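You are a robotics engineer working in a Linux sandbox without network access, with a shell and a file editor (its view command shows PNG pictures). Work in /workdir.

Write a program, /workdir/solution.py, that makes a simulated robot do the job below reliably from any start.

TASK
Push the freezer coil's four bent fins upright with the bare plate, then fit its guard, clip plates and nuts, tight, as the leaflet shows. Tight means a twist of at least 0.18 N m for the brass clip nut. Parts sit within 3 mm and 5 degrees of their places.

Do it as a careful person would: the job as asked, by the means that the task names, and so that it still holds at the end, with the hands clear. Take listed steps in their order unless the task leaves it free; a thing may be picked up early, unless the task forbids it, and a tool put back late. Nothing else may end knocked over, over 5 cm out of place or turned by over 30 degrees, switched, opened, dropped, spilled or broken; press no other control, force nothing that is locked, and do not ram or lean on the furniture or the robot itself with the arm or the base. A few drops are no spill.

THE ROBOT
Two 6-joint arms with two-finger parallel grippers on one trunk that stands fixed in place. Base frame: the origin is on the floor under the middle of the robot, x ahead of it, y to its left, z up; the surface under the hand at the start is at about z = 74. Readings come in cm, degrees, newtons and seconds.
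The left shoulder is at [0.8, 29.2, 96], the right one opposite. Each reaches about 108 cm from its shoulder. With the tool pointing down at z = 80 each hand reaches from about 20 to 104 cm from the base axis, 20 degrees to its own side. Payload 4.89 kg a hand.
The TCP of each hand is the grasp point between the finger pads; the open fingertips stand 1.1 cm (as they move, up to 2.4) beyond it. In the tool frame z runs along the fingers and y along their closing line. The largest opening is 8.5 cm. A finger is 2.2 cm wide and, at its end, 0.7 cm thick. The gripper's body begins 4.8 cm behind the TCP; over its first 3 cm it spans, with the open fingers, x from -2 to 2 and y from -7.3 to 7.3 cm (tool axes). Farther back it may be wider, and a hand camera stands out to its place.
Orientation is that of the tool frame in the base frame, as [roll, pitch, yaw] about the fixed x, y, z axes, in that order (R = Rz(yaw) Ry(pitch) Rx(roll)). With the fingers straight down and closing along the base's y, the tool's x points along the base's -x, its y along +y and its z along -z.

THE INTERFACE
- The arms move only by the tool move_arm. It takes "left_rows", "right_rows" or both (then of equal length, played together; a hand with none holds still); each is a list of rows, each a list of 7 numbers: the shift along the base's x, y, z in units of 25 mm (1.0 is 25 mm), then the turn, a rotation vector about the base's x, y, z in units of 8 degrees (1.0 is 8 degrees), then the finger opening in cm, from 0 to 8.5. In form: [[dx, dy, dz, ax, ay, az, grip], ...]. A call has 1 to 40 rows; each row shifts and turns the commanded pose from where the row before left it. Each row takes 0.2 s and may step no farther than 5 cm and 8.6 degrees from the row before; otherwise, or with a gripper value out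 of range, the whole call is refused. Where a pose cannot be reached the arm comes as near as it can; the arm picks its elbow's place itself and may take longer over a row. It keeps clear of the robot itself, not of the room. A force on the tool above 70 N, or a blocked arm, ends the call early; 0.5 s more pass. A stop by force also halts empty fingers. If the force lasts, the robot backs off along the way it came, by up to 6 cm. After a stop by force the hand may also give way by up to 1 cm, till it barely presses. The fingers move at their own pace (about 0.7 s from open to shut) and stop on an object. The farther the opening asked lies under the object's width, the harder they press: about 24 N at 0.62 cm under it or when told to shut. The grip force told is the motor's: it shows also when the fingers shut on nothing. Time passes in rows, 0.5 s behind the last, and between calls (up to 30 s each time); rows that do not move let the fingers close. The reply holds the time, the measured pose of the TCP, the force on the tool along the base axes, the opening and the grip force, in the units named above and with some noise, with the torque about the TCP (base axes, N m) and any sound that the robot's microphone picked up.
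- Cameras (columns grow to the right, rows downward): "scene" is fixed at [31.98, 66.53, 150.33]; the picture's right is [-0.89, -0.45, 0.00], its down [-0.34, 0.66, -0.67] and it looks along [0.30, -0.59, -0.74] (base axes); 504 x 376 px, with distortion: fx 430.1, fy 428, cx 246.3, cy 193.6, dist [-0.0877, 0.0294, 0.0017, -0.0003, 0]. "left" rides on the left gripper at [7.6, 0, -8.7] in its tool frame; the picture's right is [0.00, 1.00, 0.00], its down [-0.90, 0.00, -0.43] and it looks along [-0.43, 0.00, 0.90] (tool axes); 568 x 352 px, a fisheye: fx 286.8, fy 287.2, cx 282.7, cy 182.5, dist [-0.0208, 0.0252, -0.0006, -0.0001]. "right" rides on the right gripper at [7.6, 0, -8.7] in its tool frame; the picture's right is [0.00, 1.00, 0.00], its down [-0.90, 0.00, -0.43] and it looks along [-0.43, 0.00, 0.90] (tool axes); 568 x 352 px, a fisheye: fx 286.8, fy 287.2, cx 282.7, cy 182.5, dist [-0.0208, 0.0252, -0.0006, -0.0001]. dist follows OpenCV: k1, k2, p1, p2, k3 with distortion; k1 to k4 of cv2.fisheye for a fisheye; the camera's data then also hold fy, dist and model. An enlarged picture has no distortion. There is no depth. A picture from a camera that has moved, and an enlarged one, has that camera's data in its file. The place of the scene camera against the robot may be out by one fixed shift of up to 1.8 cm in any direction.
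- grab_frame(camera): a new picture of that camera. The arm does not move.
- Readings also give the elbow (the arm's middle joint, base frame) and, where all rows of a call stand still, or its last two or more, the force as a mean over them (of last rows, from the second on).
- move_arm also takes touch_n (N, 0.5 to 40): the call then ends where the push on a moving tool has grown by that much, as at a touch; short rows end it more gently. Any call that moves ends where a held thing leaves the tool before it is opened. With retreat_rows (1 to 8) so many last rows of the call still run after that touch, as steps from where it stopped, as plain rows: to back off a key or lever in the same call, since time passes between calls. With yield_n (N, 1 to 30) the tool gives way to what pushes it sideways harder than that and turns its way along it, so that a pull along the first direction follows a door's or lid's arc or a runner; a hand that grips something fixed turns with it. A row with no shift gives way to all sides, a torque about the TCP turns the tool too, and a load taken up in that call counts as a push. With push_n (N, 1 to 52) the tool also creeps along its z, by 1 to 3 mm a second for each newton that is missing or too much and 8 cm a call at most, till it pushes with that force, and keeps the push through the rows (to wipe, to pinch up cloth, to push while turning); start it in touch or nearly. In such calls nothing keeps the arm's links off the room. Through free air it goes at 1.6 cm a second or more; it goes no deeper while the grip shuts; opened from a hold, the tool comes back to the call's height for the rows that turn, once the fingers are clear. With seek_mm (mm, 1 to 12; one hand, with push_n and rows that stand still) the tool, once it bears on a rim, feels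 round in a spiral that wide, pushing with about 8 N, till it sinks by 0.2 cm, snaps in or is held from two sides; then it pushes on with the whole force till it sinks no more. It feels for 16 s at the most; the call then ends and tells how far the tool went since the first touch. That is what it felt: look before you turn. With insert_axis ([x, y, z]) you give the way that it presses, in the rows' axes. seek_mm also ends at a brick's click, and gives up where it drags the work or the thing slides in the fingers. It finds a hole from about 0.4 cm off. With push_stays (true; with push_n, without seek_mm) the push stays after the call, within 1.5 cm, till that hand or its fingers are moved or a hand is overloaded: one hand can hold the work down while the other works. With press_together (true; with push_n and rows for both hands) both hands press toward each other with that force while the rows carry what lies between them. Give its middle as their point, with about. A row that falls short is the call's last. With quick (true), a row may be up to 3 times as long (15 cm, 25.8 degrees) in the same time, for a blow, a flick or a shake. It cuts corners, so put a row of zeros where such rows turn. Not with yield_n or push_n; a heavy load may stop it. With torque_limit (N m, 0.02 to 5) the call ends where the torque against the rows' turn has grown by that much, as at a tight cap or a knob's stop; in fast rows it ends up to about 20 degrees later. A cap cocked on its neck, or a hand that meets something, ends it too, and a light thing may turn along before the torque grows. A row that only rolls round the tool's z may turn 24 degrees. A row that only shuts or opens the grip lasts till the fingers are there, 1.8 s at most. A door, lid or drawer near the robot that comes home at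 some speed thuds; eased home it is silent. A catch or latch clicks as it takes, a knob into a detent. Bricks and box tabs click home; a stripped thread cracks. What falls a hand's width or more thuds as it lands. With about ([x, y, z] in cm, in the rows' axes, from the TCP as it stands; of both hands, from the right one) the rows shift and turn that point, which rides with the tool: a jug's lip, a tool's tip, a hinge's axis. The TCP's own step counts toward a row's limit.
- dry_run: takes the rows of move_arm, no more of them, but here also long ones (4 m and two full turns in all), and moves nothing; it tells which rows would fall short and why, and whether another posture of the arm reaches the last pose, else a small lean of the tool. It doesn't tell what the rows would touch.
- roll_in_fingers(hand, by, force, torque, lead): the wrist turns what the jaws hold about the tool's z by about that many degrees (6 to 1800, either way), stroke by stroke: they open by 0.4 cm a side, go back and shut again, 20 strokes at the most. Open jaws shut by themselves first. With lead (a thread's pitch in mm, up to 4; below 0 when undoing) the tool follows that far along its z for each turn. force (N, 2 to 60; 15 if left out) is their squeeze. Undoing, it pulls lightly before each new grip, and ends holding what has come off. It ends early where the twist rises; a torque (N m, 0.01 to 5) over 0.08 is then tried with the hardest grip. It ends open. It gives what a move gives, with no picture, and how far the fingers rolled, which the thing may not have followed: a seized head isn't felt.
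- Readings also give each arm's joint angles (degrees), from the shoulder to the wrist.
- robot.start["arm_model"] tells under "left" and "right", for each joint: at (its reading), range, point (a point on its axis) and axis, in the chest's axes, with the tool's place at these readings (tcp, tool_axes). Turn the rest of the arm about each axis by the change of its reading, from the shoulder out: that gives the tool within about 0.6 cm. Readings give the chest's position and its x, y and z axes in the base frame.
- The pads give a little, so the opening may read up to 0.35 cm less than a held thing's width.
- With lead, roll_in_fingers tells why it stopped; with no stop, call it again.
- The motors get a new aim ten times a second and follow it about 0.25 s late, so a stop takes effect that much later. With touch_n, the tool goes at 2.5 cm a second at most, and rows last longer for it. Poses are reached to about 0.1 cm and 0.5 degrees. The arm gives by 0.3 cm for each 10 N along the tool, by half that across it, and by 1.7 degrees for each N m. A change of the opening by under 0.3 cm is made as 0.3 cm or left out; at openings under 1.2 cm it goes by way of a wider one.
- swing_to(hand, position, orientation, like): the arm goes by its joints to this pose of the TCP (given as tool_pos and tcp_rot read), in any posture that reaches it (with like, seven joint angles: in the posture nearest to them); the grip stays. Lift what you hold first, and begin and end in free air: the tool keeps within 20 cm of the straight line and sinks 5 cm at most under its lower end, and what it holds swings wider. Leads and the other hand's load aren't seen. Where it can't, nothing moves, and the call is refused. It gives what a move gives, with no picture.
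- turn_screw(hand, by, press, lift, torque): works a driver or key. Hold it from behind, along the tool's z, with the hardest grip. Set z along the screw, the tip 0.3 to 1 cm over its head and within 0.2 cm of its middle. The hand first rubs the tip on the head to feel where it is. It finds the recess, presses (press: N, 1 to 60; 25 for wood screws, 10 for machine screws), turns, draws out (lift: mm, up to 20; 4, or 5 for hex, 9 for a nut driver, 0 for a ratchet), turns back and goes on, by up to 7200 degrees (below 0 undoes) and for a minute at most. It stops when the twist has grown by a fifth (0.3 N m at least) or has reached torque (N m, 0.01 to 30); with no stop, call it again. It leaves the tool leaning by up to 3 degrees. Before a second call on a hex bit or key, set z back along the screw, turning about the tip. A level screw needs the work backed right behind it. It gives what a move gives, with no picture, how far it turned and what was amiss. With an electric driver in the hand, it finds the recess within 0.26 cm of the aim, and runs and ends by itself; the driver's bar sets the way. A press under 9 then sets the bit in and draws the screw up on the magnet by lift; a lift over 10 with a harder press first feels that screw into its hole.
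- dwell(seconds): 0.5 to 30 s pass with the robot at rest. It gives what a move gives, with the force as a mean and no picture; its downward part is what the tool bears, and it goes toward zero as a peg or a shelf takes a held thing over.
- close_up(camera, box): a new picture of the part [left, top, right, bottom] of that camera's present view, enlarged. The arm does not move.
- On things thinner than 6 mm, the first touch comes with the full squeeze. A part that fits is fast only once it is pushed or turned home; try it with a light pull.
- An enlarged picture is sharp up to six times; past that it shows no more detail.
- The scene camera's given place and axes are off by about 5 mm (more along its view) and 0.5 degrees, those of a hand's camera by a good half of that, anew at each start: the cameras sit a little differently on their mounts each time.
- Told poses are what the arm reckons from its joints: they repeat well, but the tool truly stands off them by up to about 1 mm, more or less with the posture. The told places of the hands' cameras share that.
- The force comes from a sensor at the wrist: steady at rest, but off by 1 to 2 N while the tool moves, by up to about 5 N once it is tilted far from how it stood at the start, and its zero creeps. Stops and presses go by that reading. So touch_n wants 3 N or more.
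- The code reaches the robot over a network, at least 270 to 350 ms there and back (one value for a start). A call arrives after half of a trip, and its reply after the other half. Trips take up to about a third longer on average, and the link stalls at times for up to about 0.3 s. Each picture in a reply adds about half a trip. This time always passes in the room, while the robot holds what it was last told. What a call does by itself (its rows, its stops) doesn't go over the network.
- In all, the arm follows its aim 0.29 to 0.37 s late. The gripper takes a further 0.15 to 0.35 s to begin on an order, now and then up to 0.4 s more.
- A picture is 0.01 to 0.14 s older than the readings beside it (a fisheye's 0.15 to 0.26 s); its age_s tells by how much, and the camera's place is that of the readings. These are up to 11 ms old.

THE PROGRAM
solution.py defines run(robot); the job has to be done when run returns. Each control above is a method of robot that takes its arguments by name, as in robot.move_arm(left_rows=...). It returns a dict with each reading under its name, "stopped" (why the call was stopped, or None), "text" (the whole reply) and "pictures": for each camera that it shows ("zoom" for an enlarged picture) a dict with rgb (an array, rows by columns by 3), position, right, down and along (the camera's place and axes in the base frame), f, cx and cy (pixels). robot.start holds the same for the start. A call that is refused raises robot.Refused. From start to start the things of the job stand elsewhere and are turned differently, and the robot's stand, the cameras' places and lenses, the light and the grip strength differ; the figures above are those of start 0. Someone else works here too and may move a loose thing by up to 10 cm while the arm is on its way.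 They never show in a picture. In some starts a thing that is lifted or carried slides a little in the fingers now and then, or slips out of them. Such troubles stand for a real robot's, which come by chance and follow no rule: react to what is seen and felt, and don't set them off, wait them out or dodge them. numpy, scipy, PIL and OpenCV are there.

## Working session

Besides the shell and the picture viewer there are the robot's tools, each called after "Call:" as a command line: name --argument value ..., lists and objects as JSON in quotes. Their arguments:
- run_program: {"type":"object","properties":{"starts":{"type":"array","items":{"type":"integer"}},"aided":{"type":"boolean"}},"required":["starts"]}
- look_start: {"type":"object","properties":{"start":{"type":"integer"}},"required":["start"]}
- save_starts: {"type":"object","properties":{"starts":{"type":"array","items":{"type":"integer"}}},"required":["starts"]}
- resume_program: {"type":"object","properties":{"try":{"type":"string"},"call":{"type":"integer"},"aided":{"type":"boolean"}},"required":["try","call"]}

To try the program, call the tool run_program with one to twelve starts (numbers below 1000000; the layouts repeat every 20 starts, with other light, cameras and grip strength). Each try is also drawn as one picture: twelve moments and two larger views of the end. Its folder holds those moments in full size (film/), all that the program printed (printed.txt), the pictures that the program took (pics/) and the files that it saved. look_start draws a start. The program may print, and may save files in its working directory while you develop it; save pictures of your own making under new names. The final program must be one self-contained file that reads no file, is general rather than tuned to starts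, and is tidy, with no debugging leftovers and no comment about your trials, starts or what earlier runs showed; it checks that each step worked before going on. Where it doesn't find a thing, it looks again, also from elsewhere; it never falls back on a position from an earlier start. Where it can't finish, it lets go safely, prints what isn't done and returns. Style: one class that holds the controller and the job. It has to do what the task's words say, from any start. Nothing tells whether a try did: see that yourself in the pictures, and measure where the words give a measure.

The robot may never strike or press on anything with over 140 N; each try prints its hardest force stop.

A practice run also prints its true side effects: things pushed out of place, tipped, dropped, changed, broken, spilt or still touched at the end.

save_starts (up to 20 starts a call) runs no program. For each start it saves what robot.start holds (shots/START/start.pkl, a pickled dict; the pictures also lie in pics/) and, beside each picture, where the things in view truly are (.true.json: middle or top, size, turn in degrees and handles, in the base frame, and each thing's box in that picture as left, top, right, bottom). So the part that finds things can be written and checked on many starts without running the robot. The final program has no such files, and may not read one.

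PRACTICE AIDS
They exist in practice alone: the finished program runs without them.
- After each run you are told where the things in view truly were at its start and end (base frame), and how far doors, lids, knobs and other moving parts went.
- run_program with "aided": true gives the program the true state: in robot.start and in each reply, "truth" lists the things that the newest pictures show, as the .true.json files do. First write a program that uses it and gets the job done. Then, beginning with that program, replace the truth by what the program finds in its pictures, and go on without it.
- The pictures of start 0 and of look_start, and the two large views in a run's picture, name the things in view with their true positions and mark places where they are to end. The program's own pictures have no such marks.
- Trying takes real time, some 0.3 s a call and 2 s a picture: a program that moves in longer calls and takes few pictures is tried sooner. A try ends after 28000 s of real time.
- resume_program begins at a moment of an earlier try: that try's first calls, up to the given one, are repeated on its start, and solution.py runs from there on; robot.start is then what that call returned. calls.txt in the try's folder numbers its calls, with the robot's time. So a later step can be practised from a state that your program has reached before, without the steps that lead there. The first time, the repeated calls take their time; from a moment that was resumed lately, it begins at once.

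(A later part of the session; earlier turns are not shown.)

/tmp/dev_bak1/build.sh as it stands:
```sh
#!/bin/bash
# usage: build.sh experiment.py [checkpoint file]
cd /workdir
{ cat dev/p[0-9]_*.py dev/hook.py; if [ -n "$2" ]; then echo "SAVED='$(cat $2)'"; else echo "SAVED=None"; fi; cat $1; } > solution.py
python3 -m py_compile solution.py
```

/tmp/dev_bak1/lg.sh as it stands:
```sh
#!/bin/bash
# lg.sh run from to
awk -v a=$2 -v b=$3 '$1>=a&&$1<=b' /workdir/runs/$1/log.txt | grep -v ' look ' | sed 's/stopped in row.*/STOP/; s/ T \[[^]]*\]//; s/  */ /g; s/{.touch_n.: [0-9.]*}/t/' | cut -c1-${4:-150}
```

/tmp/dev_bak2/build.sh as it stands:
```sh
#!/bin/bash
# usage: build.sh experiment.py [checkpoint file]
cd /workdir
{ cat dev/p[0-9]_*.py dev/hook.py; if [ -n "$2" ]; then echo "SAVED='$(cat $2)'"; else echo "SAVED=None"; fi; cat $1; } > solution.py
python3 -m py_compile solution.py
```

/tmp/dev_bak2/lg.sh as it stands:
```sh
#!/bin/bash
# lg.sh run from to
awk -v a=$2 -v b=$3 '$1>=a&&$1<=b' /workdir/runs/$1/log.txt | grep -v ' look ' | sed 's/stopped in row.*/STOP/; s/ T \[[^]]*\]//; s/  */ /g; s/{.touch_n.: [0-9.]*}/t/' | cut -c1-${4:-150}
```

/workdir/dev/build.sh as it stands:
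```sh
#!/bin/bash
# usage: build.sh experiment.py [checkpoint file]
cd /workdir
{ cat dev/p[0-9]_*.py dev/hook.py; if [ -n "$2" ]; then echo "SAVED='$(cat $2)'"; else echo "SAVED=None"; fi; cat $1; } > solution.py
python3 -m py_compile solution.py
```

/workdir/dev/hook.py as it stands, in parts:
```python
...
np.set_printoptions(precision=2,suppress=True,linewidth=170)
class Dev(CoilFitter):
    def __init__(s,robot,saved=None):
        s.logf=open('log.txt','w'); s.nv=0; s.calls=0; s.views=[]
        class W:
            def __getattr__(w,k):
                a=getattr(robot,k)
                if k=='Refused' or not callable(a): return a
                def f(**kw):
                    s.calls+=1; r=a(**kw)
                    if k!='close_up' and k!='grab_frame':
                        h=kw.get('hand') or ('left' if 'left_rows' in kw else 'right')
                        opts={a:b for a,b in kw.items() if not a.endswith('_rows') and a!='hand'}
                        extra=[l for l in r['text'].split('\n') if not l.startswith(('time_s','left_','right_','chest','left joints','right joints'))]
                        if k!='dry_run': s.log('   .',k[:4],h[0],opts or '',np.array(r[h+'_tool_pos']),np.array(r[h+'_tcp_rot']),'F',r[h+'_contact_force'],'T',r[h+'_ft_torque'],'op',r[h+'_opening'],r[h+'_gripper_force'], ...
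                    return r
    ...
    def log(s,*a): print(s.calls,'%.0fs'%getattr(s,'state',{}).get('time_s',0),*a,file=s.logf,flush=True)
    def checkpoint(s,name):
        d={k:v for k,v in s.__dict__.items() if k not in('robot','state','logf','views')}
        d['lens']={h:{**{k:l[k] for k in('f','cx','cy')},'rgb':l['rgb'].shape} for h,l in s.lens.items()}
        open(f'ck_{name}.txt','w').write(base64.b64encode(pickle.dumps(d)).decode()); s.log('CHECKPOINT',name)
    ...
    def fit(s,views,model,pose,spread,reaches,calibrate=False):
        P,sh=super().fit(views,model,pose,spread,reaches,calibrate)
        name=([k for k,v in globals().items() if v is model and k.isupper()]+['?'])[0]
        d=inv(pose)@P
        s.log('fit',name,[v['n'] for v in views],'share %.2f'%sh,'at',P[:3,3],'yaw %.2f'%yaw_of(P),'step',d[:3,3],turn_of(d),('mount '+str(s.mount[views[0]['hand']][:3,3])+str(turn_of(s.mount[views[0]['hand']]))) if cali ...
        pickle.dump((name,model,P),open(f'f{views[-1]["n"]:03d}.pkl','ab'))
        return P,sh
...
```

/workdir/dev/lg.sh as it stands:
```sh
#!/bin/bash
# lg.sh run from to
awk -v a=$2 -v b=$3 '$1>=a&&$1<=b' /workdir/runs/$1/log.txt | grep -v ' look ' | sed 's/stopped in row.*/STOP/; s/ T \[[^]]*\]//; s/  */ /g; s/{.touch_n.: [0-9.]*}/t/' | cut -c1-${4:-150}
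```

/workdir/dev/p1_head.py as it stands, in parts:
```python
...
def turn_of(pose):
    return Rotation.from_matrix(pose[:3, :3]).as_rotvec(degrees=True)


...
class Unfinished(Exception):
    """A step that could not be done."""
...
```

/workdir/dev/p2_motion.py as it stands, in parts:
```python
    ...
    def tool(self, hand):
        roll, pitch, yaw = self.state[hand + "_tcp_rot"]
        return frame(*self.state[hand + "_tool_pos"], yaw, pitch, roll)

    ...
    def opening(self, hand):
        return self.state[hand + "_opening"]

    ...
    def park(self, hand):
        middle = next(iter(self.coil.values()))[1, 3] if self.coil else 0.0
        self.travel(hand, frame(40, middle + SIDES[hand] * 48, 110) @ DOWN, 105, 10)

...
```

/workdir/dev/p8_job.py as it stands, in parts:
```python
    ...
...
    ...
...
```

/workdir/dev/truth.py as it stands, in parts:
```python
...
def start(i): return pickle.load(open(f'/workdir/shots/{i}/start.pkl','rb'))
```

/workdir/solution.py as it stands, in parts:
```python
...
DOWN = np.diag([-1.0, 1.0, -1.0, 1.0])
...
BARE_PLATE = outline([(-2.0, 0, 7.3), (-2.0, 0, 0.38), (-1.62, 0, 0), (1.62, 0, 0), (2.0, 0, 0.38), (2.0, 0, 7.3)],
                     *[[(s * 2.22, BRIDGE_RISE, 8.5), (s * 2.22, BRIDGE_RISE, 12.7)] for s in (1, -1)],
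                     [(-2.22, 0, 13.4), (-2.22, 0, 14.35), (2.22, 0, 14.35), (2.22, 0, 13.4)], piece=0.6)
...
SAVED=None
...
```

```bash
        self.log("locate", part.name, [(round(float(c), 2), np.round(corners(inv(self.coil[part.hand]) @ p, part.outline).mean(0), 1).tolist(), round(tilt_of(p))) for c, p in sorted({round(c, 2): p for c, p in found}.items())[::-1][:5]])
        return kept

    def find(self, part, taken=()):
        """The poses of the parts of a kind at the first lookout that shows any away from the taken clip places."""
        coil = self.coil[part.hand]
        for x, y in self.lost + part.lookouts:
            area = carry(coil @ frame(x, y, -3), rectangle(16, 16)[:4])
            views = [self.visit(part.hand, area, SEARCH_DISTANCE, yaw, 12, 14, 102) for yaw in (110, -110, 0)]
            poses = [pose for pose in self.locate(part, views, area.mean(0))
                     if all(directed_hausdorff(corners(pose, part.outline, 0),
                                               corners(coil @ place, CLIP.outline, 0))[0] > 1.2 for place in taken)]
            if poses:
                return poses
        raise Unfinished(f"no loose {part.name} was found")

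'''
open('dev/p3_vision.py','w').write(s)
s=open('dev/p1_head.py').read()
s=s.replace('from scipy.spatial.transform','from scipy.spatial.distance import directed_hausdorff\nfrom scipy.spatial.transform')
open('dev/p1_head.py','w').write(s)
for f in('p4_coil','p5_fins','p6_parts','p7_nuts'):
    s=open(f'dev/{f}.py').read().replace('self.corners(','corners(')
    open(f'dev/{f}.py','w').write(s)

s=open('dev/p4_coil.py').read()
s=s.replace('self.travel(hand, self.within_reach(hand, goal), 94)','self.travel(hand, self.within_reach(hand, goal), 94, 10)').replace('frame(x, y, 114) @ DOWN), 105)','frame(x, y, 114) @ DOWN), 105, 10)')
s=s.replace('''    def slide_coil''','''    def knows_coil(self, hand):
        return hand in self.coil

    def slide_coil''')
open('dev/p4_coil.py','w').write(s)

s=open('dev/p5_fins.py').read()
blade=s[s.index('    def sight_blade'):s.index('        self.log("blade"')].replace('slopes = {"rgb": np.gradient(grey, axis=1)}','slopes = np.gradient(grey, axis=1)').replace('self.sample(','sample(')
mid=s[s.index('    def bent_flaps'):s.index('    def return_bare_plate')]
s='''    # ---- The bare plate

    def standing_plate(self):
        """The bare plate's pose if it is seen standing in its slot, else None."""
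        standing = self.coil["right"] @ SLOT @ frame(z=-SLOT_DEPTH, roll=-1)
        showing = BARE_PLATE.outline[BARE_PLATE.outline[:, (2, 5)].min(1) > SLOT_DEPTH]
        views = [self.visit("right", corners(standing, showing, 1.5), 24, yaw, 25, 22, 102) for yaw in (-50, 50)]
        plate, share = self.fit(views, showing, standing, (0.3, 0.2, 0.1, 2, 1, 1), (0.6, 0.3, 0.15))
        return plate if share > 0.4 else None

    def return_bare_plate(self):
        slot = self.coil["right"] @ SLOT
        self.travel("right", slot @ frame(0, 0.8, 1.5) @ inv(self.held))
        if self.part is FALLEN_PLATE:
            self.sight_held()
        view = self.look("right", corners(slot, HOLDER))
        slot, _ = self.fit([view], HOLDER, slot, (0.2, 0.2, 0.02, 0.01, 0.01, 0.5), (0.4, 0.2, 0.1))
        for offset in sorted(np.arange(-0.6, 0.61, 0.1), key=abs):
            self.go("right", slot @ frame(0, offset, 0.4) @ inv(self.held), 3)
            if self.lower("right", slot @ frame(0, offset, -0.7) @ inv(self.held), 0) < 0.15:
                if self.lower("right", slot @ frame(0, offset, -SLOT_DEPTH) @ inv(self.held), speed=1.5) < 2:
                    return self.release("right", self.part.opening, 9)
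            self.go("right", slot @ frame(0, offset, 0.4) @ inv(self.held), 3)
        raise Unfinished("the bare plate did not go back into its slot")

    def take_bare_plate(self):
        """Takes the bare plate by its upper end; if it has fallen over, it is first stood in its slot."""
        plate = self.standing_plate()
        if plate is None:
            plate = self.find(BARE_PLATE, STANDS)[0]
            if tilt_of(plate) > 60 or self.awkwardness("right", plate @ BLADE_HOLD, BARE_PLATE.opening) > 3:
                self.take(FALLEN_PLATE, plate, [(SLOT @ frame(z=-SLOT_DEPTH), 0)])
                self.sight_held()
                self.return_bare_plate()
                plate = self.standing_plate()
        if plate is None:
            raise Unfinished("the bare plate does not stand in its slot")
        self.travel("right", plate @ BLADE_HOLD @ frame(z=-7), 102)
        self.pick(BARE_PLATE, plate, plate @ BLADE_HOLD)
        self.shift("right", (0, 0, 2), 3)
        self.go("right", frame(z=max(0, FLANGE_HEIGHT - 2 - plate[2, 3])) @ self.aim["right"], 8)

'''+blade+'''
    def watch_blade(self):
        """Corrects the blade's place along the fingers' faces, from what the left camera sees."""
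        tool = self.coil["left"] @ inv(self.coil["right"]) @ self.tool("right")
        view = self.look("left", corners(tool @ self.held @ frame(z=-1.5), BARE_PLATE.outline, 3))
        slips = [tool @ frame(z=slide, pitch=turn) @ self.held for slide in range(5) for turn in (0, -7, 7, -14, 14)]
        plate, share = max((self.fit([view], BARE_PLATE.outline, slip, (0.5, 0.01, 0.5, 0.05, 3, 0.05), (0.8, 0.4, 0.15))
                            for slip in slips), key=lambda answer: answer[1])
        if share > 0.3:
            self.held = inv(tool) @ plate
        if share <= 0.3 or not self.holding() or norm((self.held - inv(BLADE_HOLD))[:3, 3]) > 1.3:
            raise Unfinished("the bare plate slipped in the fingers")

    def measure_blade(self):
        """Shows the bare plate to both cameras, over the left flange, to learn how it sits in the fingers."""
        self.travel("right", self.coil["right"] @ frame(-2, 12.6, 2.2, pitch=-10, roll=8) @ inv(self.held))
        self.sight_blade()
        self.watch_blade()

    # ---- The fins

'''+mid.replace(', 0.8), 0)',', 0.8))')+'''    def straighten_fins(self):
        self.take_bare_plate()
        try:
            watch = self.view_pose(carry(self.coil["left"], (-1, 12.6, 7)), 38, yaw_of(self.coil["left"]) - 90, 33, 10)
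            self.travel("left", self.within_reach("left", watch), 110, 10)
            self.watch_blade()
            for press in (0.25, 0.33, 0.41):
                for flap in self.bent:
                    self.measure_blade()
                    self.push_flap(*flap, press)
                self.measure_blade()
                self.go("right", self.coil["right"] @ frame(-11.5, -24, 2.5) @ inv(self.held))
                self.bent = self.bent_flaps()
                if not self.bent:
                    break
        finally:
            if self.holding():
                self.return_bare_plate()

    def fins_done(self):
        return not self.bent and self.standing_plate() is not None

'''
open('dev/p5_fins.py','w').write(s)

open('dev/p6_parts.py','w').write('''    # ---- The guard and the clip plates

    def take(self, part, pose, places):
        """Picks up a flat part so that it can go to one of some (place, cost) pairs. Returns that place."""
        def cost(choice):
            (hold, hold_cost), (place, place_cost) = choice
            ends = (end @ hold @ frame(z=-0.9) for end in (pose, self.coil[hand] @ place))
            return hold_cost + place_cost + sum(self.awkwardness(hand, end, part.opening) for end in ends)

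        hand = part.hand
        (hold, _), (place, _) = choice = min(product(part.holds, places), key=cost)
        self.log("take", part.name, "cost %.1f" % cost(choice), "hold", hold[:3, 3], turn_of(hold @ DOWN), "place", place[:3, 3])
        self.travel(hand, pose @ hold @ frame(z=-6), 95)
        view = self.look(hand, corners(pose, part.outline))
        pose, share = self.fit([view], part.outline, pose, (0.1, 0.1, 0.07, 0.7, 0.7, 1), (0.4, 0.2, 0.1))
        if share < 0.5:
            raise Unfinished(f"the {part.name} is no longer where it was seen")
        self.set_grip(hand, part.opening)
        self.go(hand, pose @ hold @ frame(z=-3))
        self.pick(part, pose, pose @ hold)
        return self.coil[hand] @ place

    def set_down(self, place, heights, opening):
        """Carries the held part over a place, sights it at falling heights, and sets it down."""
        part = self.part
        self.travel(part.hand, place @ frame(z=heights[0]) @ inv(self.held), 88.5)
        for height in heights[1:]:
            self.sight_held()
            self.go(part.hand, place @ frame(z=height) @ inv(self.held), 4)
        short = self.lower(part.hand, place @ inv(self.held), 0.3 * (part is GUARD))
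        self.log("short", short)
        if short > 0.35:
            self.shift(part.hand, (0, 0, 1.5), 3)
            raise Unfinished(f"the {part.name} met something above its place")
        self.release(part.hand, opening, 5)

    def seated(self, part, seat, distance):
        """Whether the camera sees a part in its seat."""
        seat = self.coil[part.hand] @ seat
        view = self.visit(part.hand, corners(seat, part.outline), distance, 0, -10, 12, 90)
        pose, share = self.fit([view], part.outline, seat, (0.5, 0.5, 0.5, 2, 2, 2), (0.5, 0.25, 0.1))
        error = inv(seat) @ pose
        return share > 0.45 and norm(error[:2, 3]) < 0.22 and abs(error[2, 3]) < 0.3 and norm(turn_of(error)) < 2.5

    def fit_guard(self):
        self.boxes.add(STANDING_PLATE_BOX)
        self.check_coil("left")
        seat = self.take(GUARD, self.find(GUARD)[0], [(GUARD_SEAT @ frame(yaw=turn), 0) for turn in (0, 180)])
        self.sight_held()
        self.set_down(seat, (1.8, 1.1, 1.0), GUARD.opening)

    def guard_seated(self):
        return self.seated(GUARD, GUARD_SEAT, 28)

    def fit_clip(self, number):
        self.boxes.add(GUARD_TAB_BOX)
        self.check_coil("right")
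        coil = self.coil["right"]
        clip = max(self.find(CLIP, STUDS[:number]), key=lambda pose: carry(inv(coil) @ pose, (3, 0, 0)) @ (0, 0.03, 1))
        place = self.take(CLIP, clip, [(STUDS[number], 0)] + [(rest, 5) for rest in CLIP_RESTS])
        self.sight_held()
        if any(norm(inv(coil) @ clip - stand) < 2 for stand in STANDS):
            # Crosswise to the edges that it passes over, a plate that falls stays the right way up.
            for y, z, speed in ((-26, -1.6, 8), (-26, 3.4, 8), (-8, 3.4, 15)):
                self.go("right", coil @ frame(3, y, z, 90) @ frame(-3.35) @ inv(self.held), speed)
        self.set_down(place @ frame(z=CLIP_FALL), (1.7, 1.1), 4.9)

    def clip_seated(self, number):
        return self.seated(CLIP, STUDS[number], 22)

''')

s=open('dev/p7_nuts.py').read()
s=s.replace('NUT_FACE','NUT.outline').replace('in NUT_LOOKOUTS','in self.lost + NUT.lookouts').replace('pose, 4.0)','pose, NUT.opening)').replace('set_grip("right", 4.0)','set_grip("right", NUT.opening)').replace('self.pick("right", nut, grasp, 2.7, 4.0)','self.pick(NUT, nut, grasp)').replace('self.release("right", 4.0)','self.release("right", NUT.opening)')
a=s.index('    def start_nut')
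s=s[:a]+'''    def start_nut(self, seat):
        """Sets the held nut on the tip of a stud."""
        def over(height):
            tool = seat @ frame(z=height) @ DOWN
            return frame(*carry(seat, (0, 0, height)) - (tool @ self.held)[:3, 3]) @ tool

        self.travel("right", over(1.8), 88.5)
        for height in (1.8, 1.4):
            self.sight_held()
            self.go("right", over(height), 4)
        short = self.lower("right", over(0.6), 0.6)
        self.log("nut short", short)

    def nut_height(self, seat, guess):
        """How high above its seat the right camera sees a nut on a stud, or None."""
        expected = seat @ frame(z=guess)
        view = self.look("right", corners(expected, NUT.outline))
        nut, share = self.fit([view], NUT.outline, expected, (0.03, 0.03, 0.5, 1, 1, 0.01), (0.5, 0.25, 0.1))
        return (inv(seat) @ nut)[2, 3] if share > 0.5 else None

    def visit_stud(self, number):
        """Goes over a stud. Returns its nut's seat, and how high above that a nut is seen, if any."""
        seat = self.coil["right"] @ STUDS[number] @ NUT_SEAT
        self.set_grip("right", NUT.opening)
        self.travel("right", seat @ frame(z=6) @ DOWN)
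        return seat, self.nut_height(seat, 0.3)

    def roll_nut(self, seat, height, turns, torque):
        """Screws a nut on or back. Returns its new height, and whether the twist rose to the torque."""
        self.state = self.robot.roll_in_fingers(hand="right", by=360 * turns, lead=turns / abs(turns), torque=torque)
        firm = "twist" in (self.state["stopped"] or "")
        self.aim["right"], self.grip["right"] = self.tool("right"), self.opening("right")
        self.release("right", NUT.opening, 0)
        height = self.nut_height(seat, max(0, height - 0.08 * turns))
        if height is None:
            raise Unfinished("the nut came off its stud")
        self.go("right", seat @ frame(z=height + 1.75) @ DOWN, 3)
        self.log("nut height", height, firm)
        return height, firm

    def fit_nut(self, number):
        self.check_coil("right")
        seat, height = self.visit_stud(number)
        if height is None:
            self.take_nut(STUDS[:number])
            self.start_nut(seat)
            height = 0.6
        else:
            self.lower("right", seat @ frame(z=height + 1.75) @ DOWN, 0, 2.5)
        for torque in NUT_TORQUES:
            height, firm = self.roll_nut(seat, height, 3, torque)
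            if firm and height < 0.22:
                self.tight.add(number)
                break
            if firm:
                height, _ = self.roll_nut(seat, height, -1, 2 * torque)
        self.release("right", NUT.opening)

    def nut_tight(self, number):
        height = self.visit_stud(number)[1] if number in self.tight else None
        return height is not None and height < 0.3

'''
open('dev/p7_nuts.py','w').write(s)

open('dev/p8_job.py','w').write('''    # ---- The job

    def attempt(self, hand, action, *arguments):
        """Does something with one hand, the other out of its way. After a mishap the hand lets go."""
        mishaps = Unfinished, self.robot.Refused
        try:
            self.park(OTHER[hand])
            return action(*arguments)
        except mishaps as mishap:
            print(f"Mishap: {mishap}.")
            self.log("MISHAP", mishap)
            with suppress(*mishaps):
                self.let_go(hand)

    def persist(self, hand, step, check, *arguments):
        """Does a step, and again from a fresh look while its check fails. Returns whether it worked."""
        self.lost, self.missed = [], []
        for _ in range(6):
            self.attempt(hand, step, *arguments)
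            if self.attempt(hand, check, *arguments):
                return True
        return False

    def work(self):
        steps = {"finding the coil with the left camera": ("left", self.survey, self.knows_coil, "left"),
                 "finding the coil with the right camera": ("right", self.survey, self.knows_coil, "right"),
                 "straightening the fins and putting the bare plate back": ("right", self.straighten_fins, self.fins_done),
                 "fitting the guard": ("left", self.fit_guard, self.guard_seated),
                 "fitting the left clip plate": ("right", self.fit_clip, self.clip_seated, 0),
                 "fitting the right clip plate": ("right", self.fit_clip, self.clip_seated, 1),
                 "tightening the left nut": ("right", self.fit_nut, self.nut_tight, 0),
                 "tightening the right nut": ("right", self.fit_nut, self.nut_tight, 1)}
        done = list(takewhile(lambda name: self.persist(*steps[name]), steps))
        undone = [name for name, (hand, _, check, *arguments) in steps.items()
                  if name not in done or not self.attempt(hand, check, *arguments)]
        for hand in SIDES:
            self.attempt(hand, self.park, hand)
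        print(f"Not done: {'; '.join(undone)}." if undone else "The job is done.")


def run(robot):
    CoilFitter(robot).work()
''')
s=open('dev/p1_head.py').read().replace('import product','import product, takewhile');open('dev/p1_head.py','w').write(s)
E
cat dev/p[0-9]_*.py > /tmp/all.py; python3 -m py_compile /tmp/all.py; wc -l /tmp/all.py; python3 -m pyflakes /tmp/all.py 2>&1 | head; python3 - <<'E'
exec(open('/workdir/dev/off.py').read())
for h,c in FALLEN_PLATE.holds[4:6]+FALLEN_PLATE.holds[24:26]: print('tcp',h[:3,3],'x',h[:3,0],'y',h[:3,1],'z',h[:3,2],'corners',carry(h,[(1.1,0,2.22),(-1.1,0,2.22)]).round(2).tolist())
print(len(GUARD.outline),len(CLIP.outline),len(BARE_PLATE.outline))
E
```

```text
1222 /tmp/all.py
python3.13: No module named pyflakes
tcp [-0.    2.35  9.79] x [-0.    0.71 -0.71] y [1. 0. 0.] z [ 0.   -0.71 -0.71] corners [[-0.0, 1.56, 7.44], [0.0, 0.0, 9.0]]
tcp [-0.    2.35  9.79] x [ 0.   -0.71  0.71] y [-1. -0. -0.] z [ 0.   -0.71 -0.71] corners [[-0.0, 0.0, 9.0], [-0.0, 1.56, 7.44]]
tcp [-0.   -2.05  7.39] x [-0.   -0.71 -0.71] y [-1.  0.  0.] z [ 0.    0.71 -0.71] corners [[-0.0, -1.26, 5.04], [0.0, 0.3, 6.6]]
tcp [-0.   -2.05  7.39] x [0.   0.71 0.71] y [ 1. -0. -0.] z [ 0.    0.71 -0.71] corners [[0.0, 0.3, 6.6], [-0.0, -1.26, 5.04]]
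155 66 66
```

```bash
cd /workdir; python3 - <<'E'
s=open('dev/hook.py').read()
s=s.replace("name=([k for k,v in globals().items() if v is model and k.isupper()]+['?'])[0]","if s.quiet: return P,sh\n        name=([k for k,v in globals().items() if (v is model or getattr(v,'outline',0) is model) and k.isupper()]+['?'])[0]")
s=s.replace("class Dev(CoilFitter):","class Stop(Exception): pass\nclass Dev(CoilFitter):\n    quiet=False; stepno=0; done_steps=0; skip=(); last=99; drops={}; gone=0; due=None")
s=s.replace("'logf','views')","'logf','views','stepno','skip','last','drops')")
s+='''    def persist(s,hand,step,check,*a):
        s.stepno+=1
        if s.stepno<=s.done_steps or s.stepno in s.skip: return True
        if s.stepno>s.last: raise Stop
        r=super().persist(hand,step,check,*a)
        if r: s.done_steps=s.stepno; s.checkpoint(str(s.stepno))
        return r
    def locate(s,part,views,spot):
        s.quiet=True; t=time.time()
        try: r=super().locate(part,views,spot)
        finally: s.quiet=False
        s.log('LOCATE',part.name,[v['n'] for v in views],spot.round(2).tolist(),len(r),'%.0fs'%(time.time()-t))
        for i,P in enumerate(r): pickle.dump((str(i),part.outline,P),open(f'f{views[-1]["n"]:03d}.pkl','ab'))
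        return r
    def watch_blade(s):
        s.quiet=True; sh=[]; f=s.fit
        def g(*a):
            r=f(*a); sh.append(round(float(r[1]),2)); return r
        s.fit=g
        try: super().watch_blade()
        finally:
            s.quiet=False; del s.fit; s.log('watch',np.reshape(sh,(5,5)).max(1),s.held[:3,3],turn_of(s.held@DOWN))
            pickle.dump(('b',BARE_PLATE.outline,s.coil["left"]@inv(s.coil["right"])@s.tool("right")@s.held),open(f'f{s.nv:03d}.pkl','ab'))
    def pick(s,part,pose,grasp):
        s.gone=0; L=s.drops.get(part.name); s.due=L.pop(0) if L else None
        return super().pick(part,pose,grasp)
    def play(s,hand,rows,**o):
        if s.due is not None and s.part and s.part.hand==hand:
            for i,r in enumerate(rows):
                s.gone+=2.5*norm(r[:3])
                if s.gone>s.due:
                    s.due=None; op=s.opening(hand)+1.3; g=s.grip[hand]
                    super().play(hand,[[*r[:6],g if k<i-1 else op] for k,r in enumerate(rows[:i+1])]+[[0,0,0,0,0,0,op]]*5)
                    s.log('INJECTED',s.part.name,(inv(s.coil[hand])@s.tool(hand))[:3,3])
                    super().play(hand,[[0,0,0,0,0,0,g]]*4)
                    raise Unfinished('injected drop of '+s.part.name)
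        return super().play(hand,rows,**o)
def dev_run(robot,**k):
    s=Dev(robot,SAVED); s.__dict__.update(k)
    try: s.work()
    except Stop: s.park('left'); s.park('right'); print('STOP')
    print(s.calls,s.state['time_s'])
def rng_of(robot): return np.random.default_rng(int(robot.start['pictures']['left']['rgb'].sum()) if 'left' in robot.start.get('pictures',{}) else None)
'''
open('dev/hook.py','w').write(s)
E
cat > /tmp/full.py <<'E'

def run(robot): dev_run(robot)
E
dev/build.sh /tmp/full.py
```

```text
(no output)
```

Call:
run_program --starts '[71,87]'

```text
start 71: the program ran to its end; ended at 1328 s after 463 calls; force stops 0; side effects: none; picture: runs/018_start71/film.png
truly, at the start (base frame, cm): wire guard middle [51.3, 26.4, 76.2], turned -9.0 degrees; padded clip plate middle [49.5, -21.9, 78.0], turned -9.0 degrees; padded clip plate middle [48.1, -30.8, 78.0], turned -9.0 degrees; brass clip nut middle [48.1, -35.5, 75.7], turned 117.0 degrees; brass clip nut middle [33.3, 3.0, 75.7], turned -36.0 degrees; second bent freezer fin middle [54.2, 0.4, 80.7], turned to 22.0 degrees (shut 0.0, open 33.0); first bent freezer fin middle [46.1, 5.1, 80.7], turned to 22.0 degrees (shut 0.0, open 33.0); third bent freezer fin middle [46.3, -1.4, 80.7], turned to 22.0 degrees (shut 0.0, open 33.0); fourth bent freezer fin middle [52.5, -6.0, 80.7], turned to 22.0 degrees (shut 0.0, open 33.0); freezer coil middle [49.8, -0.2, 78.9], turned -99.0 degrees; standing bare plate middle [33.8, -28.3, 82.1], turned 81.0 degrees; freezer coil leaflet middle [77.6, -1.1, 87.3], turned -101.0 degrees; green kit board middle [47.3, 0.1, 76.2], turned -99.0 degrees; folded work shirt middle [41.4, -57.0, 76.9], turned -98.0 degrees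; folded work shirt middle [43.2, -56.8, 74.9], turned -100.0 degrees; blue work shirt middle [86.5, -47.5, 77.5], its own corners (two of the hem, then the upper outer ends) [[91.6, -34.2, 74.2], [87.1, -56.0, 74.1], [92.7, -49.3, 74.2], [87.0, -38.7, 77.9]], the middle of its top edge [91.8, -44.8, 76.6], 15% lying open
truly, at the end (base frame, cm): wire guard middle [49.7, -0.3, 83.2], turned -99.0 degrees; padded clip plate middle [48.4, 12.4, 82.2], turned -9.0 degrees; padded clip plate middle [44.7, -12.1, 82.2], turned -8.0 degrees; brass clip nut middle [41.8, -11.7, 82.9], turned 84.0 degrees; brass clip nut middle [45.6, 12.9, 82.9], turned -99.0 degrees; folded work shirt middle [41.4, -57.0, 76.9], turned -98.0 degrees; standing bare plate middle [33.7, -28.2, 82.1], turned 81.0 degrees; folded work shirt middle [43.2, -56.8, 74.9], turned -100.0 degrees
truly, parts that move: second bent freezer fin turns from 0 (shut) to 33 (open) degrees: 22 at the start, 0.7 to 22 on the way, 0.7 at the end; first bent freezer fin turns from 0 (shut) to 33 (open) degrees: 22 at the start, -0.3 to 22 on the way, -0.3 at the end; third bent freezer fin turns from 0 (shut) to 33 (open) degrees: 22 at the start, -0.2 to 22 on the way, -0.2 at the end; fourth bent freezer fin turns from 0 (shut) to 33 (open) degrees: 22 at the start, 0.1 to 22 on the way, 0.1 at the end
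Mishap: the bare plate did not go back into its slot.
Mishap: a part slipped out of the fingers.
Mishap: a part slipped out of the fingers.
The job is done.
463 1327.8

start 87: the program crashed; ended at 263 s after 121 calls; force stops 0; side effects: none; picture: runs/018_start87/film.png
truly, at the start (base frame, cm): wire guard middle [43.3, 54.4, 76.2], turned 7.0 degrees; padded clip plate middle [51.3, -0.1, 78.0], turned 9.0 degrees; padded clip plate middle [52.6, -9.0, 78.0], turned 9.0 degrees; brass clip nut middle [33.9, -7.1, 75.7], turned 84.0 degrees; brass clip nut middle [28.0, 4.3, 75.3], turned 102.0 degrees; second bent freezer fin middle [49.0, 22.6, 80.7], turned to 22.0 degrees (shut 0.0, open 33.0); standing bare plate middle [38.3, -10.9, 82.1], turned 99.0 degrees; freezer coil leaflet middle [73.2, 20.9, 87.3], turned -78.0 degrees; first bent freezer fin middle [39.9, 24.6, 80.7], turned to 22.0 degrees (shut 0.0, open 33.0); freezer coil middle [45.0, 20.7, 78.9], turned -81.0 degrees; fourth bent freezer fin middle [49.4, 16.0, 80.7], turned to 22.0 degrees (shut 0.0, open 33.0); third bent freezer fin middle [42.1, 18.5, 80.7], turned to 22.0 degrees (shut 0.0, open 33.0); green kit board middle [42.6, 20.3, 76.2], turned -81.0 degrees; folded work shirt middle [54.1, -36.0, 76.9], turned -80.0 degrees; short return bend middle [49.7, 75.7, 76.7], turned -81.0 degrees; short return bend middle [55.2, 76.5, 76.7], turned -81.0 degrees
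truly, at the end (base frame, cm): wire guard middle [43.3, 54.4, 76.2], turned 7.0 degrees; padded clip plate middle [51.3, -0.1, 78.0], turned 9.0 degrees; padded clip plate middle [52.6, -9.0, 78.0], turned 9.0 degrees; brass clip nut middle [33.9, -7.2, 75.7], turned 84.0 degrees; brass clip nut middle [28.0, 4.3, 75.3], turned 102.0 degrees; standing bare plate middle [43.5, 8.5, 82.1], turned -82.0 degrees; third bent freezer fin middle [42.1, 18.4, 80.7], turned to 18.3 degrees (shut 0.0, open 33.0); fourth bent freezer fin middle [49.4, 15.9, 80.7], turned to 22.0 degrees (shut 0.0, open 33.0); short return bend middle [49.7, 75.7, 76.7], turned -81.0 degrees; first bent freezer fin middle [39.9, 24.9, 80.7], turned to 0.1 degrees (shut 0.0, open 33.0); freezer coil middle [45.0, 20.7, 78.9], turned -81.0 degrees; short return bend middle [48.6, 83.2, 76.7], turned -81.0 degrees; short return bend middle [55.2, 76.5, 76.7], turned -81.0 degrees; second bent freezer fin middle [49.1, 22.3, 80.7], turned to -0.0 degrees (shut 0.0, open 33.0); green kit board middle [42.6, 20.3, 76.2], turned -81.0 degrees; short return bend middle [54.0, 84.1, 76.7], turned -81.0 degrees
truly, parts that move: second bent freezer fin turns from 0 (shut) to 33 (open) degrees: 22 at the start, 0 to 22 on the way, -0 at the end; first bent freezer fin turns from 0 (shut) to 33 (open) degrees: 22 at the start, 0.1 to 22 on the way, 0.1 at the end; fourth bent freezer fin turns from 0 (shut) to 33 (open) degrees: 22 at the start, 22 to 22 on the way, 22 at the end; third bent freezer fin turns from 0 (shut) to 33 (open) degrees: 22 at the start, 18.3 to 22 on the way, 18.3 at the end
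Mishap: a part slipped out of the fingers.
Traceback (most recent call last):
  File "solution.py", line 1315, in run
    def run(robot): dev_run(robot)
                    ~~~~~~~^^^^^^^
  File "solution.py", line 1309, in dev_run
    try: s.work()
         ~~~~~~^^
  File "solution.py", line 1213, in work
    done = list(takewhile(lambda name: self.persist(*steps[name]), steps))
  File "solution.py", line 1213, in <lambda>
    done = list(takewhile(lambda name: self.persist(*steps[name]), steps))
                                       ~~~~~~~~~~~~^^^^^^^^^^^^^^
  File "solution.py", line 1274, in persist
    r=super().persist(hand,step,check,*a)
  File "solution.py", line 1199, in persist
    self.attempt(hand, step, *arguments)
    ~~~~~~~~~~~~^^^^^^^^^^^^^^^^^^^^^^^^
  File "solution.py", line 1188, in attempt
    return action(*arguments)
  File "solution.py", line 874, in straighten_fins
    self.take_bare_plate()
    ~~~~~~~~~~~~~~~~~~~~^^
  File "solution.py", line 800, in take_bare_plate
    plate = self.find(BARE_PLATE, STANDS)[0]
            ~~~~~~~~~^^^^^^^^^^^^^^^^^^^^
  File "solution.py", line 716, in find
    poses = [pose for pose in self.locate(part, views, area.mean(0))
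                              ~~~~~~~~~~~^^^^^^^^^^^^^^^^^^^^^^^^^^^
  File "solution.py", line 1279, in locate
    try: r=super().locate(part,views,spot)
           ~~~~~~~~~~~~~~^^^^^^^^^^^^^^^^^
  File "solution.py", line 692, in locate
    scores = self.agreement(views, fields, ends[:, ::2], ends[:, 1::2])
  File "solution.py", line 624, in agreement
    found = sample(field, (a + b) / 2)
  File "solution.py", line 93, in sample
    values = cv2.remap(image, flat, None, cv2.INTER_LINEAR, borderMode=cv2.BORDER_REPLICATE)
cv2.error: OpenCV(4.12.0) /io/opencv/modules/imgproc/src/imgwarp.cpp:1713: error: (-215:Assertion failed) dst.cols < SHRT_MAX && dst.rows < SHRT_MAX && src.cols < SHRT_MAX && src.rows < SHRT_MAX in function 'remap'
```

```bash
cd /workdir; grep -E "MISHAP|CHECKP|LOCATE|locate|take|watch|short|nut h|plan" runs/018_start71/log.txt | sed 's/  */ /g' | cut -c1-210; echo; grep -E "MISHAP|CHECKP|watch" runs/018_start87/log.txt | sed 's/  */ /g' | cut -c1-200
```

```text
27 47s CHECKPOINT 1
49 92s CHECKPOINT 2
69 139s watch [0.67 0.59 0.45 0.29 0.33] [-0.02 -0.42 11.06] [ 0.11 0.26 -0.34]
73 145s watch [0.71 0.59 0.39 0.32 0.23] [-0.05 -0.57 11.04] [ 1.68 0.68 -0.33]
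85 170s watch [0.67 0.56 0.38 0.38 0.24] [-0.08 -0.71 11.03] [ 2.28 0.61 -0.32]
97 194s watch [0.7 0.61 0.38 0.38 0.24] [-0.08 -0.55 10.97] [ 1.63 0.59 -0.31]
109 219s watch [0.71 0.56 0.42 0.36 0.23] [-0.07 -0.57 10.93] [ 1.63 0.55 -0.3 ]
121 245s watch [0.7 0.59 0.39 0.35 0.23] [-0.06 -0.63 10.94] [ 1.81 0.61 -0.29]
165 320s MISHAP the bare plate did not go back into its slot
180 354s CHECKPOINT 3
192 386s locate guard [(0.91, [-2.4, 26.6, -6.8], 0), (0.69, [-2.4, 23.7, -6.8], 0), (0.6, [-2.4, 32.3, -6.8], 0), (0.58, [-2.4, 20.9, -6.8], 0), (0.52, [3.3, 26.6, -6.8], 0)]
192 386s LOCATE guard [35, 36, 37] [54.36, 30.4, 78.87] 3 10s
192 386s take guard cost 0.1 hold [0. 0. 2.9] [ 0. 0. 90.] place [0. 0. 0.14]
209 429s short 0.0816028791820105
214 440s CHECKPOINT 4
226 474s locate clip plate [(0.95, [3.0, -30.5, -3.8], 0), (0.94, [3.0, -30.5, -3.8], 1), (0.92, [3.0, -21.5, -3.8], 0), (0.3, [14.3, -12.1, -7.1], 7), (0.29, [12.5, -13.6, 7.6], 40)]
226 474s LOCATE clip plate [44, 45, 46] [48.75, -26.42, 78.94] 2 3s
226 474s take clip plate cost 0.9 hold [3.35 0. 2.25] [0. 0. 0.] place [-6.15 12.41 0. ]
240 508s MISHAP a part slipped out of the fingers
257 544s locate clip plate [(0.88, [-1.8, 8.1, 1.0], 3), (0.87, [-1.8, 8.1, 1.0], 3), (0.31, [12.1, 13.8, 2.7], 16), (0.3, [-22.9, 16.5, 2.2], 13), (0.29, [-15.2, 15.6, -3.2], 62)]
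257 544s LOCATE clip plate [51, 52, 53] [48.96, 11.57, 78.92] 1 3s
257 544s take clip plate cost 1.0 hold [3.35 0. 2.25] [0. 0. 0.] place [-6.15 12.41 0. ]
272 575s short 0.02271472517922098
277 583s CHECKPOINT 5
288 609s locate clip plate [(0.94, [3.0, -30.5, -3.8], 0), (0.33, [3.6, -15.9, 8.7], 5), (0.32, [3.6, -15.9, 8.8], 6), (0.31, [5.0, -18.1, -5.0], 7), (0.3, [12.5, -13.9, 7.7], 41)]
288 609s LOCATE clip plate [59, 60, 61] [48.76, -26.41, 78.94] 1 3s
288 609s take clip plate cost 0.9 hold [3.35 0. 2.25] [0. 0. 0.] place [ -6.15 -12.41 0. ]
300 638s MISHAP a part slipped out of the fingers
316 676s locate clip plate [(0.92, [4.2, -8.2, 1.1], 3), (0.33, [10.3, -1.1, -5.9], 44), (0.32, [10.5, -8.0, -6.2], 31), (0.31, [10.4, -2.1, -5.9], 46), (0.3, [10.3, 1.0, -5.6], 46)]
316 676s LOCATE clip plate [66, 67, 68] [51.53, -8.58, 78.93] 1 3s
316 676s take clip plate cost 1.0 hold [3.35 0. 2.25] [0. 0. 0.] place [ -6.15 -12.41 0. ]
331 711s short 0.028936650695334343
336 720s CHECKPOINT 6
351 748s plan -1.5 tilt 8.682504395903523e-05 at [-16.79 0.7 -5.84] grasp z [ 0. -0. -1.] 39.999999997583565 False
364 776s nut short 0.16665341461596797
369 849s nut height 0.47720500932594234 False
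374 921s nut height 0.18103222642820072 False
379 995s nut height 0.12556835850665493 False
384 1015s nut height 0.17011645149099763 True
386 1017s CHECKPOINT 7
404 1048s plan -1.5 tilt 0.00012751560295325585 at [ 3.77 -35.09 -5.83] grasp z [ 0. -0. -1.] -9.999999949014477 False
417 1076s nut short 0.2404428122638313
422 1149s nut height 0.4276749052249613 False
427 1222s nut height 0.19091749637748023 False
432 1254s nut height 0.16789728932712933 True
434 1256s CHECKPOINT 8

27 54s CHECKPOINT 1
50 101s CHECKPOINT 2
71 150s watch [0.77 0.65 0.52 0.39 0.29] [-0.14 -0.47 10.98] [ 0.29 -0.75 0.11]
75 157s watch [0.74 0.61 0.44 0.36 0.23] [-0.12 -0.56 10.97] [ 1.55 -0.32 0.13]
87 182s watch [0.74 0.62 0.44 0.35 0.21] [-0.14 -0.63 10.96] [ 1.8 -0.42 -0.09]
99 207s watch [0.76 0.65 0.44 0.33 0.27] [-0.15 -0.57 10.94] [ 1.69 -0.45 -0.08]
102 215s MISHAP a part slipped out of the fingers
```

```bash
cd /workdir; dev/lg.sh 018_start71 121 178 140 | head -70; echo; dev/lg.sh 018_start87 88 108 170
```

```text
121 245s watch [0.7 0.59 0.39 0.35 0.23] [-0.06 -0.63 10.94] [ 1.81 0.61 -0.29]
122 245s . move r [ 34.51 -21.89 95.41] [178.3 0.8 171.1] F [-0.5, 1.0, -0.1] op 0.2 27.4 
123 250s fit FINS [30] share 1.00 at [49.74 -0.24 81.9 ] yaw -8.60 step [0. 0. 0.] [-0. 0.02 0.02] 
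123 250s fit FLAP [30] share 1.00 at [46.09 5.37 81.9 ] yaw -8.60 step [-0. 0.01 -0. ] [0. 0. 0.] 
123 250s fit FLAP [30] share 1.00 at [54.1 0.13 81.9 ] yaw -8.60 step [ 0. 0.02 -0. ] [ 0. -0. -0.] 
123 250s fit FLAP [30] share 1.00 at [46.23 -1.74 81.9 ] yaw -8.60 step [ 0. -0. 0.] [-0. 0. 0.] 
123 250s fit FLAP [30] share 1.00 at [52.5 -5.72 81.9 ] yaw -8.60 step [ 0. -0. 0.] [-0. 0. 0.] 
124 250s . move r [ 33.66 -27.5 95.36] [178.3 0.8 171.1] F [-0.1, 0.9, -0.1] op 0.2 27.2 
125 252s . move r [ 33.74 -27.51 90.96] [178.3 0.8 171.1] F [0.6, 0.7, 0.0] op 0.2 27.4 
126 254s fit HOLDER [31] share 0.96 at [ 33.76 -28.64 78.47] yaw -8.79 step [ 0.05 0.01 -0.02] [0. 0. 0.03] 
127 254s . move r [ 33.61 -28.4 89.86] [178.3 0.8 171.1] F [0.3, 1.2, -0.1] op 0.2 27.6 
128 257s . move r t [ 33.63 -28.4 89.38] [178.3 0.8 171.1] F [-0.6, 1.1, 1.1] op 0.2 26.7 STOP
129 258s . move r [ 33.62 -28.31 89.87] [178.3 0.8 171.1] F [0.8, 0.5, -0.3] op 0.2 27.2 
130 260s . move r [ 33.65 -28.16 89.85] [178.3 0.8 171.1] F [0.3, 0.4, 0.0] op 0.2 27.7 
131 261s . move r t [ 33.66 -28.15 89.39] [178.3 0.8 171.1] F [0.3, 0.8, 0.7] op 0.2 27.5 STOP
132 263s . move r [ 33.7 -28.26 89.77] [178.3 0.8 171.1] F [-0.2, 0.1, -0.7] op 0.2 27.3 
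133 265s . move r [ 33.59 -28.46 89.85] [178.3 0.8 171.1] F [0.1, 0.5, 0.0] op 0.2 27.5 
134 266s . move r t [ 33.63 -28.44 89.39] [178.3 0.8 171.1] F [-0.1, 0.1, 1.0] op 0.2 28.0 STOP
135 268s . move r [ 33.59 -28.46 89.84] [178.3 0.8 171.1] F [0.3, 0.2, -0.5] op 0.2 27.7 
136 270s . move r [ 33.65 -28.08 89.81] [178.3 0.8 171.1] F [-0.1, 0.5, -0.4] op 0.2 27.7 
137 271s . move r t [ 33.63 -28.09 89.38] [178.3 0.8 171.1] F [0.0, 0.6, 1.2] op 0.2 27.9 STOP
138 273s . move r [ 33.67 -28.19 89.77] [178.3 0.8 171.1] F [0.0, 0.7, -0.6] op 0.2 27.3 
139 275s . move r [ 33.62 -28.55 89.88] [178.3 0.8 171.1] F [0.7, -0.4, -0.1] op 0.2 27.4 
140 276s . move r t [ 33.63 -28.53 89.38] [178.3 0.8 171.1] F [0.0, 0.1, 0.9] op 0.2 27.8 STOP
141 278s . move r [ 33.64 -28.54 89.85] [178.3 0.8 171.1] F [-0.1, 0.3, -0.4] op 0.2 27.6 
142 279s . move r [ 33.63 -28.03 89.8 ] [178.3 0.8 171.1] F [0.3, 0.3, -0.4] op 0.2 27.1 
143 281s . move r t [ 33.66 -28.02 89.38] [178.3 0.8 171.1] F [0.4, -0.4, 0.8] op 0.2 28.1 STOP
144 283s . move r [ 33.63 -28.04 89.85] [178.3 0.8 171.1] F [-0.1, -0.1, -1.1] op 0.2 27.8 
145 284s . move r [ 33.6 -28.64 89.81] [178.3 0.8 171.1] F [0.3, 0.9, -0.3] op 0.2 27.8 
146 286s . move r t [ 33.65 -28.64 89.37] [178.3 0.8 171.1] F [-0.3, 0.0, 0.6] op 0.2 27.2 STOP
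147 288s . move r [ 33.55 -28.58 89.84] [178.3 0.8 171.1] F [-0.3, 0.2, -0.4] op 0.2 27.2 
148 289s . move r [ 33.73 -27.93 89.8 ] [178.3 0.8 171.1] F [0.0, 0.2, -0.3] op 0.2 27.9 
149 291s . move r t [ 33.69 -27.93 89.39] [178.3 0.8 171.1] F [0.2, -0.4, 0.5] op 0.2 27.7 STOP
150 293s . move r [ 33.71 -27.95 89.76] [178.3 0.8 171.1] F [0.0, -0.1, -0.7] op 0.2 27.8 
151 294s . move r [ 33.58 -28.71 89.81] [178.3 0.8 171.1] F [-0.1, 0.0, 0.4] op 0.2 27.3 
152 296s . move r t [ 33.64 -28.72 89.35] [178.3 0.8 171.1] F [-0.6, 0.6, 1.3] op 0.2 27.6 STOP
153 298s . move r [ 33.5 -28.67 89.87] [178.3 0.8 171.1] F [0.3, 0.5, -0.5] op 0.2 27.6 
154 300s . move r [ 33.66 -27.86 89.82] [178.3 0.8 171.1] F [0.4, -0.4, 0.2] op 0.2 27.4 
155 301s . move r t [ 33.64 -27.87 89.36] [178.3 0.8 171.1] F [-0.6, -0.4, 0.7] op 0.2 27.7 STOP
156 303s . move r [ 33.73 -27.83 89.79] [178.3 0.8 171.1] F [-0.1, -0.6, -1.1] op 0.2 27.5 
157 304s . move r [ 33.55 -28.72 89.84] [178.3 0.8 171.1] F [0.3, 0.0, -0.5] op 0.2 27.1 
158 306s . move r t [ 33.58 -28.73 89.36] [178.3 0.8 171.1] F [0.5, 0.0, 0.5] op 0.2 27.8 STOP
159 308s . move r [ 33.53 -28.85 89.84] [178.3 0.8 171.1] F [0.0, 0.5, -0.3] op 0.2 27.6 
160 310s . move r [ 33.74 -27.72 89.8 ] [178.3 0.8 171.1] F [0.4, 0.2, -0.6] op 0.2 27.8 
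161 311s . move r t [ 33.71 -27.75 89.37] [178.3 0.8 171.1] F [-0.4, -0.2, 0.6] op 0.2 27.9 STOP
162 313s . move r [ 33.73 -27.73 89.87] [178.3 0.8 171.1] F [-0.4, 0.0, -0.4] op 0.2 27.4 
163 314s . move r [ 33.57 -28.92 89.79] [178.3 0.8 171.1] F [0.4, 0.8, -0.7] op 0.2 26.9 
164 316s . move r t [ 33.59 -28.91 89.35] [178.3 0.9 171.1] F [0.0, 0.5, 1.5] op 0.2 27.9 STOP
165 318s . move r [ 33.5 -28.97 89.85] [178.3 0.8 171.1] F [0.2, 0.2, -0.1] op 0.2 27.6 
165 320s MISHAP the bare plate did not go back into its slot
166 320s . move r [ 33.55 -28.13 89.93] [179.4 1. 172.1] F [0.1, -0.2, 0.4] op 0.2 27.5 
167 321s . move r t [ 33.69 -28.18 85.83] [179.4 1.1 172.1] F [0.0, 0.8, 0.8] op 0.2 28.1 STOP
168 324s . move r [ 33.62 -28.08 85.83] [179.4 1.1 172.1] F [-0.1, 0.4, -0.7] op 1.6 0.3 
169 327s . move r [ 33.44 -28.16 89.83] [179.4 1.1 172.1] F [0.5, -0.1, -0.2] op 1.6 0.1 
170 329s . move r [ 33.42 -28.13 96.8 ] [179.4 1.1 172.1] F [0.2, 0.3, -0.1] op 1.6 0.1 
171 332s . move l [ 40.04 47.66 113.57] [-179.9 -0.1 179.6] F [0.3, 0.1, 0.1] op 8.51 0.1 
172 336s . move l [ 40.06 47.65 110. ] [-179.9 -0.1 179.6] F [-0.1, 0.6, 0.6] op 8.51 0.1 
173 338s . move r [ 33.37 -28.13 102.07] [179.4 1.1 172.1] F [-0.4, 0.9, -0.5] op 1.6 0.1 
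174 340s . move r [ 30.36 -22.31 102.02] [-179.8 25.2 121.3] F [0.3, -0.7, -0.1] op 1.6 0.1 
175 344s . move r [ 30.35 -22.34 95.74] [-179.8 25.2 121.4] F [0.0, 0.4, -0.3] op 1.6 0.1 
177 345s . move r [ 30.37 -22.32 102.02] [-179.8 25.2 121.4] F [0.2, 0.5, -1.3] op 1.6 0.0 
178 348s . move r [ 36.7 -32.94 102.01] [ 180. 25.2 -139. ] F [1.1, 0.1, -1.1] op 1.6 0.1 

88 182s . move r [43.71 22.29 94.85] [ 178.1 -0.5 -171.2] F [-0.6, 0.0, -0.6] op 0.2 21.9 
89 185s . move r [43.69 22.28 93.67] [ 178.1 -0.5 -171.2] F [-0.1, 0.4, 0.1] op 0.2 21.8 
90 187s . move r t [43.75 22.3 91.7 ] [ 178.1 -0.5 -171.2] F [-0.1, 0.0, -0.4] op 0.2 21.9 
91 190s . move r [43.66 22.71 91.7 ] [ 178.3 -0.4 -171.2] F [0.0, -1.1, 0.2] op 0.2 21.3 
92 192s . move r t [47.42 23.24 91.68] [ 178.1 -0.5 -171.2] F [-0.8, 0.1, -0.2] op 0.2 21.4 
93 196s . move r [47.64 22.2 91.75] [ 177.7 -0.6 -171.2] F [-0.6, 4.6, -1.0] op 0.15 21.4 
94 199s . move r [47.5 22.75 91.71] [ 178.4 -0.6 -171.2] F [-0.5, -0.5, -1.0] op 0.2 21.5 
95 201s . move r [47.5 22.75 95.21] [ 178.4 -0.6 -171.2] F [0.2, -0.4, -0.9] op 0.2 21.8 
96 203s . move r [39.34 31.27 95.21] [ 170.5 9.5 -171.4] F [-0.3, 1.3, -0.5] op 0.2 22.1 
97 206s . move r [39.37 31.28 94.78] [ 170.5 9.5 -171.4] F [0.1, 0.4, -0.9] op 0.2 21.4 
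99 207s watch [0.76 0.65 0.44 0.33 0.27] [-0.15 -0.57 10.94] [ 1.69 -0.45 -0.08]
100 207s . move r [47.03 19.76 94.77] [ 177.3 -0.6 -171.2] F [-2.2, 4.3, -1.2] op 0.56 26.2 
101 211s . move r [47.14 19.83 94.71] [ 178.2 -0.4 -171.5] F [-1.8, 1.8, 19.5] op 0.6 26.4 
102 212s . move r [41.33 0.62 93.61] [ 179.4 -0.3 -171.6] F [-0.3, 0.6, -0.3] op 0.0 21.8 STOP
102 215s MISHAP a part slipped out of the fingers
103 215s . move r [41.34 0.6 93.62] [ 179.4 -0.4 -171.6] F [-0.1, 0.5, -0.4] op 1.4 0.1 
104 217s . move r [41.3 0.6 97.56] [ 179.4 -0.4 -171.6] F [-0.4, 0.5, -1.0] op 1.4 0.1 
105 219s . move r [ 41.37 0.59 104.6 ] [ 179.4 -0.4 -171.6] F [0.0, 0.0, -0.7] op 1.4 0.1 
106 222s . move l [ 40. 68.65 113.55] [-179.9 -0.1 180. ] F [0.4, -0.3, -0.3] op 8.53 0.1 
107 227s . move l [ 39.99 68.66 110.03] [-179.9 -0.1 180. ] F [0.4, 0.3, -0.1] op 8.53 0.0 
108 229s . move r [ 32.84 -6.25 104.6 ] [180. 25. 138.9] F [-1.0, 0.5, -0.7] op 1.4 0.1 
```

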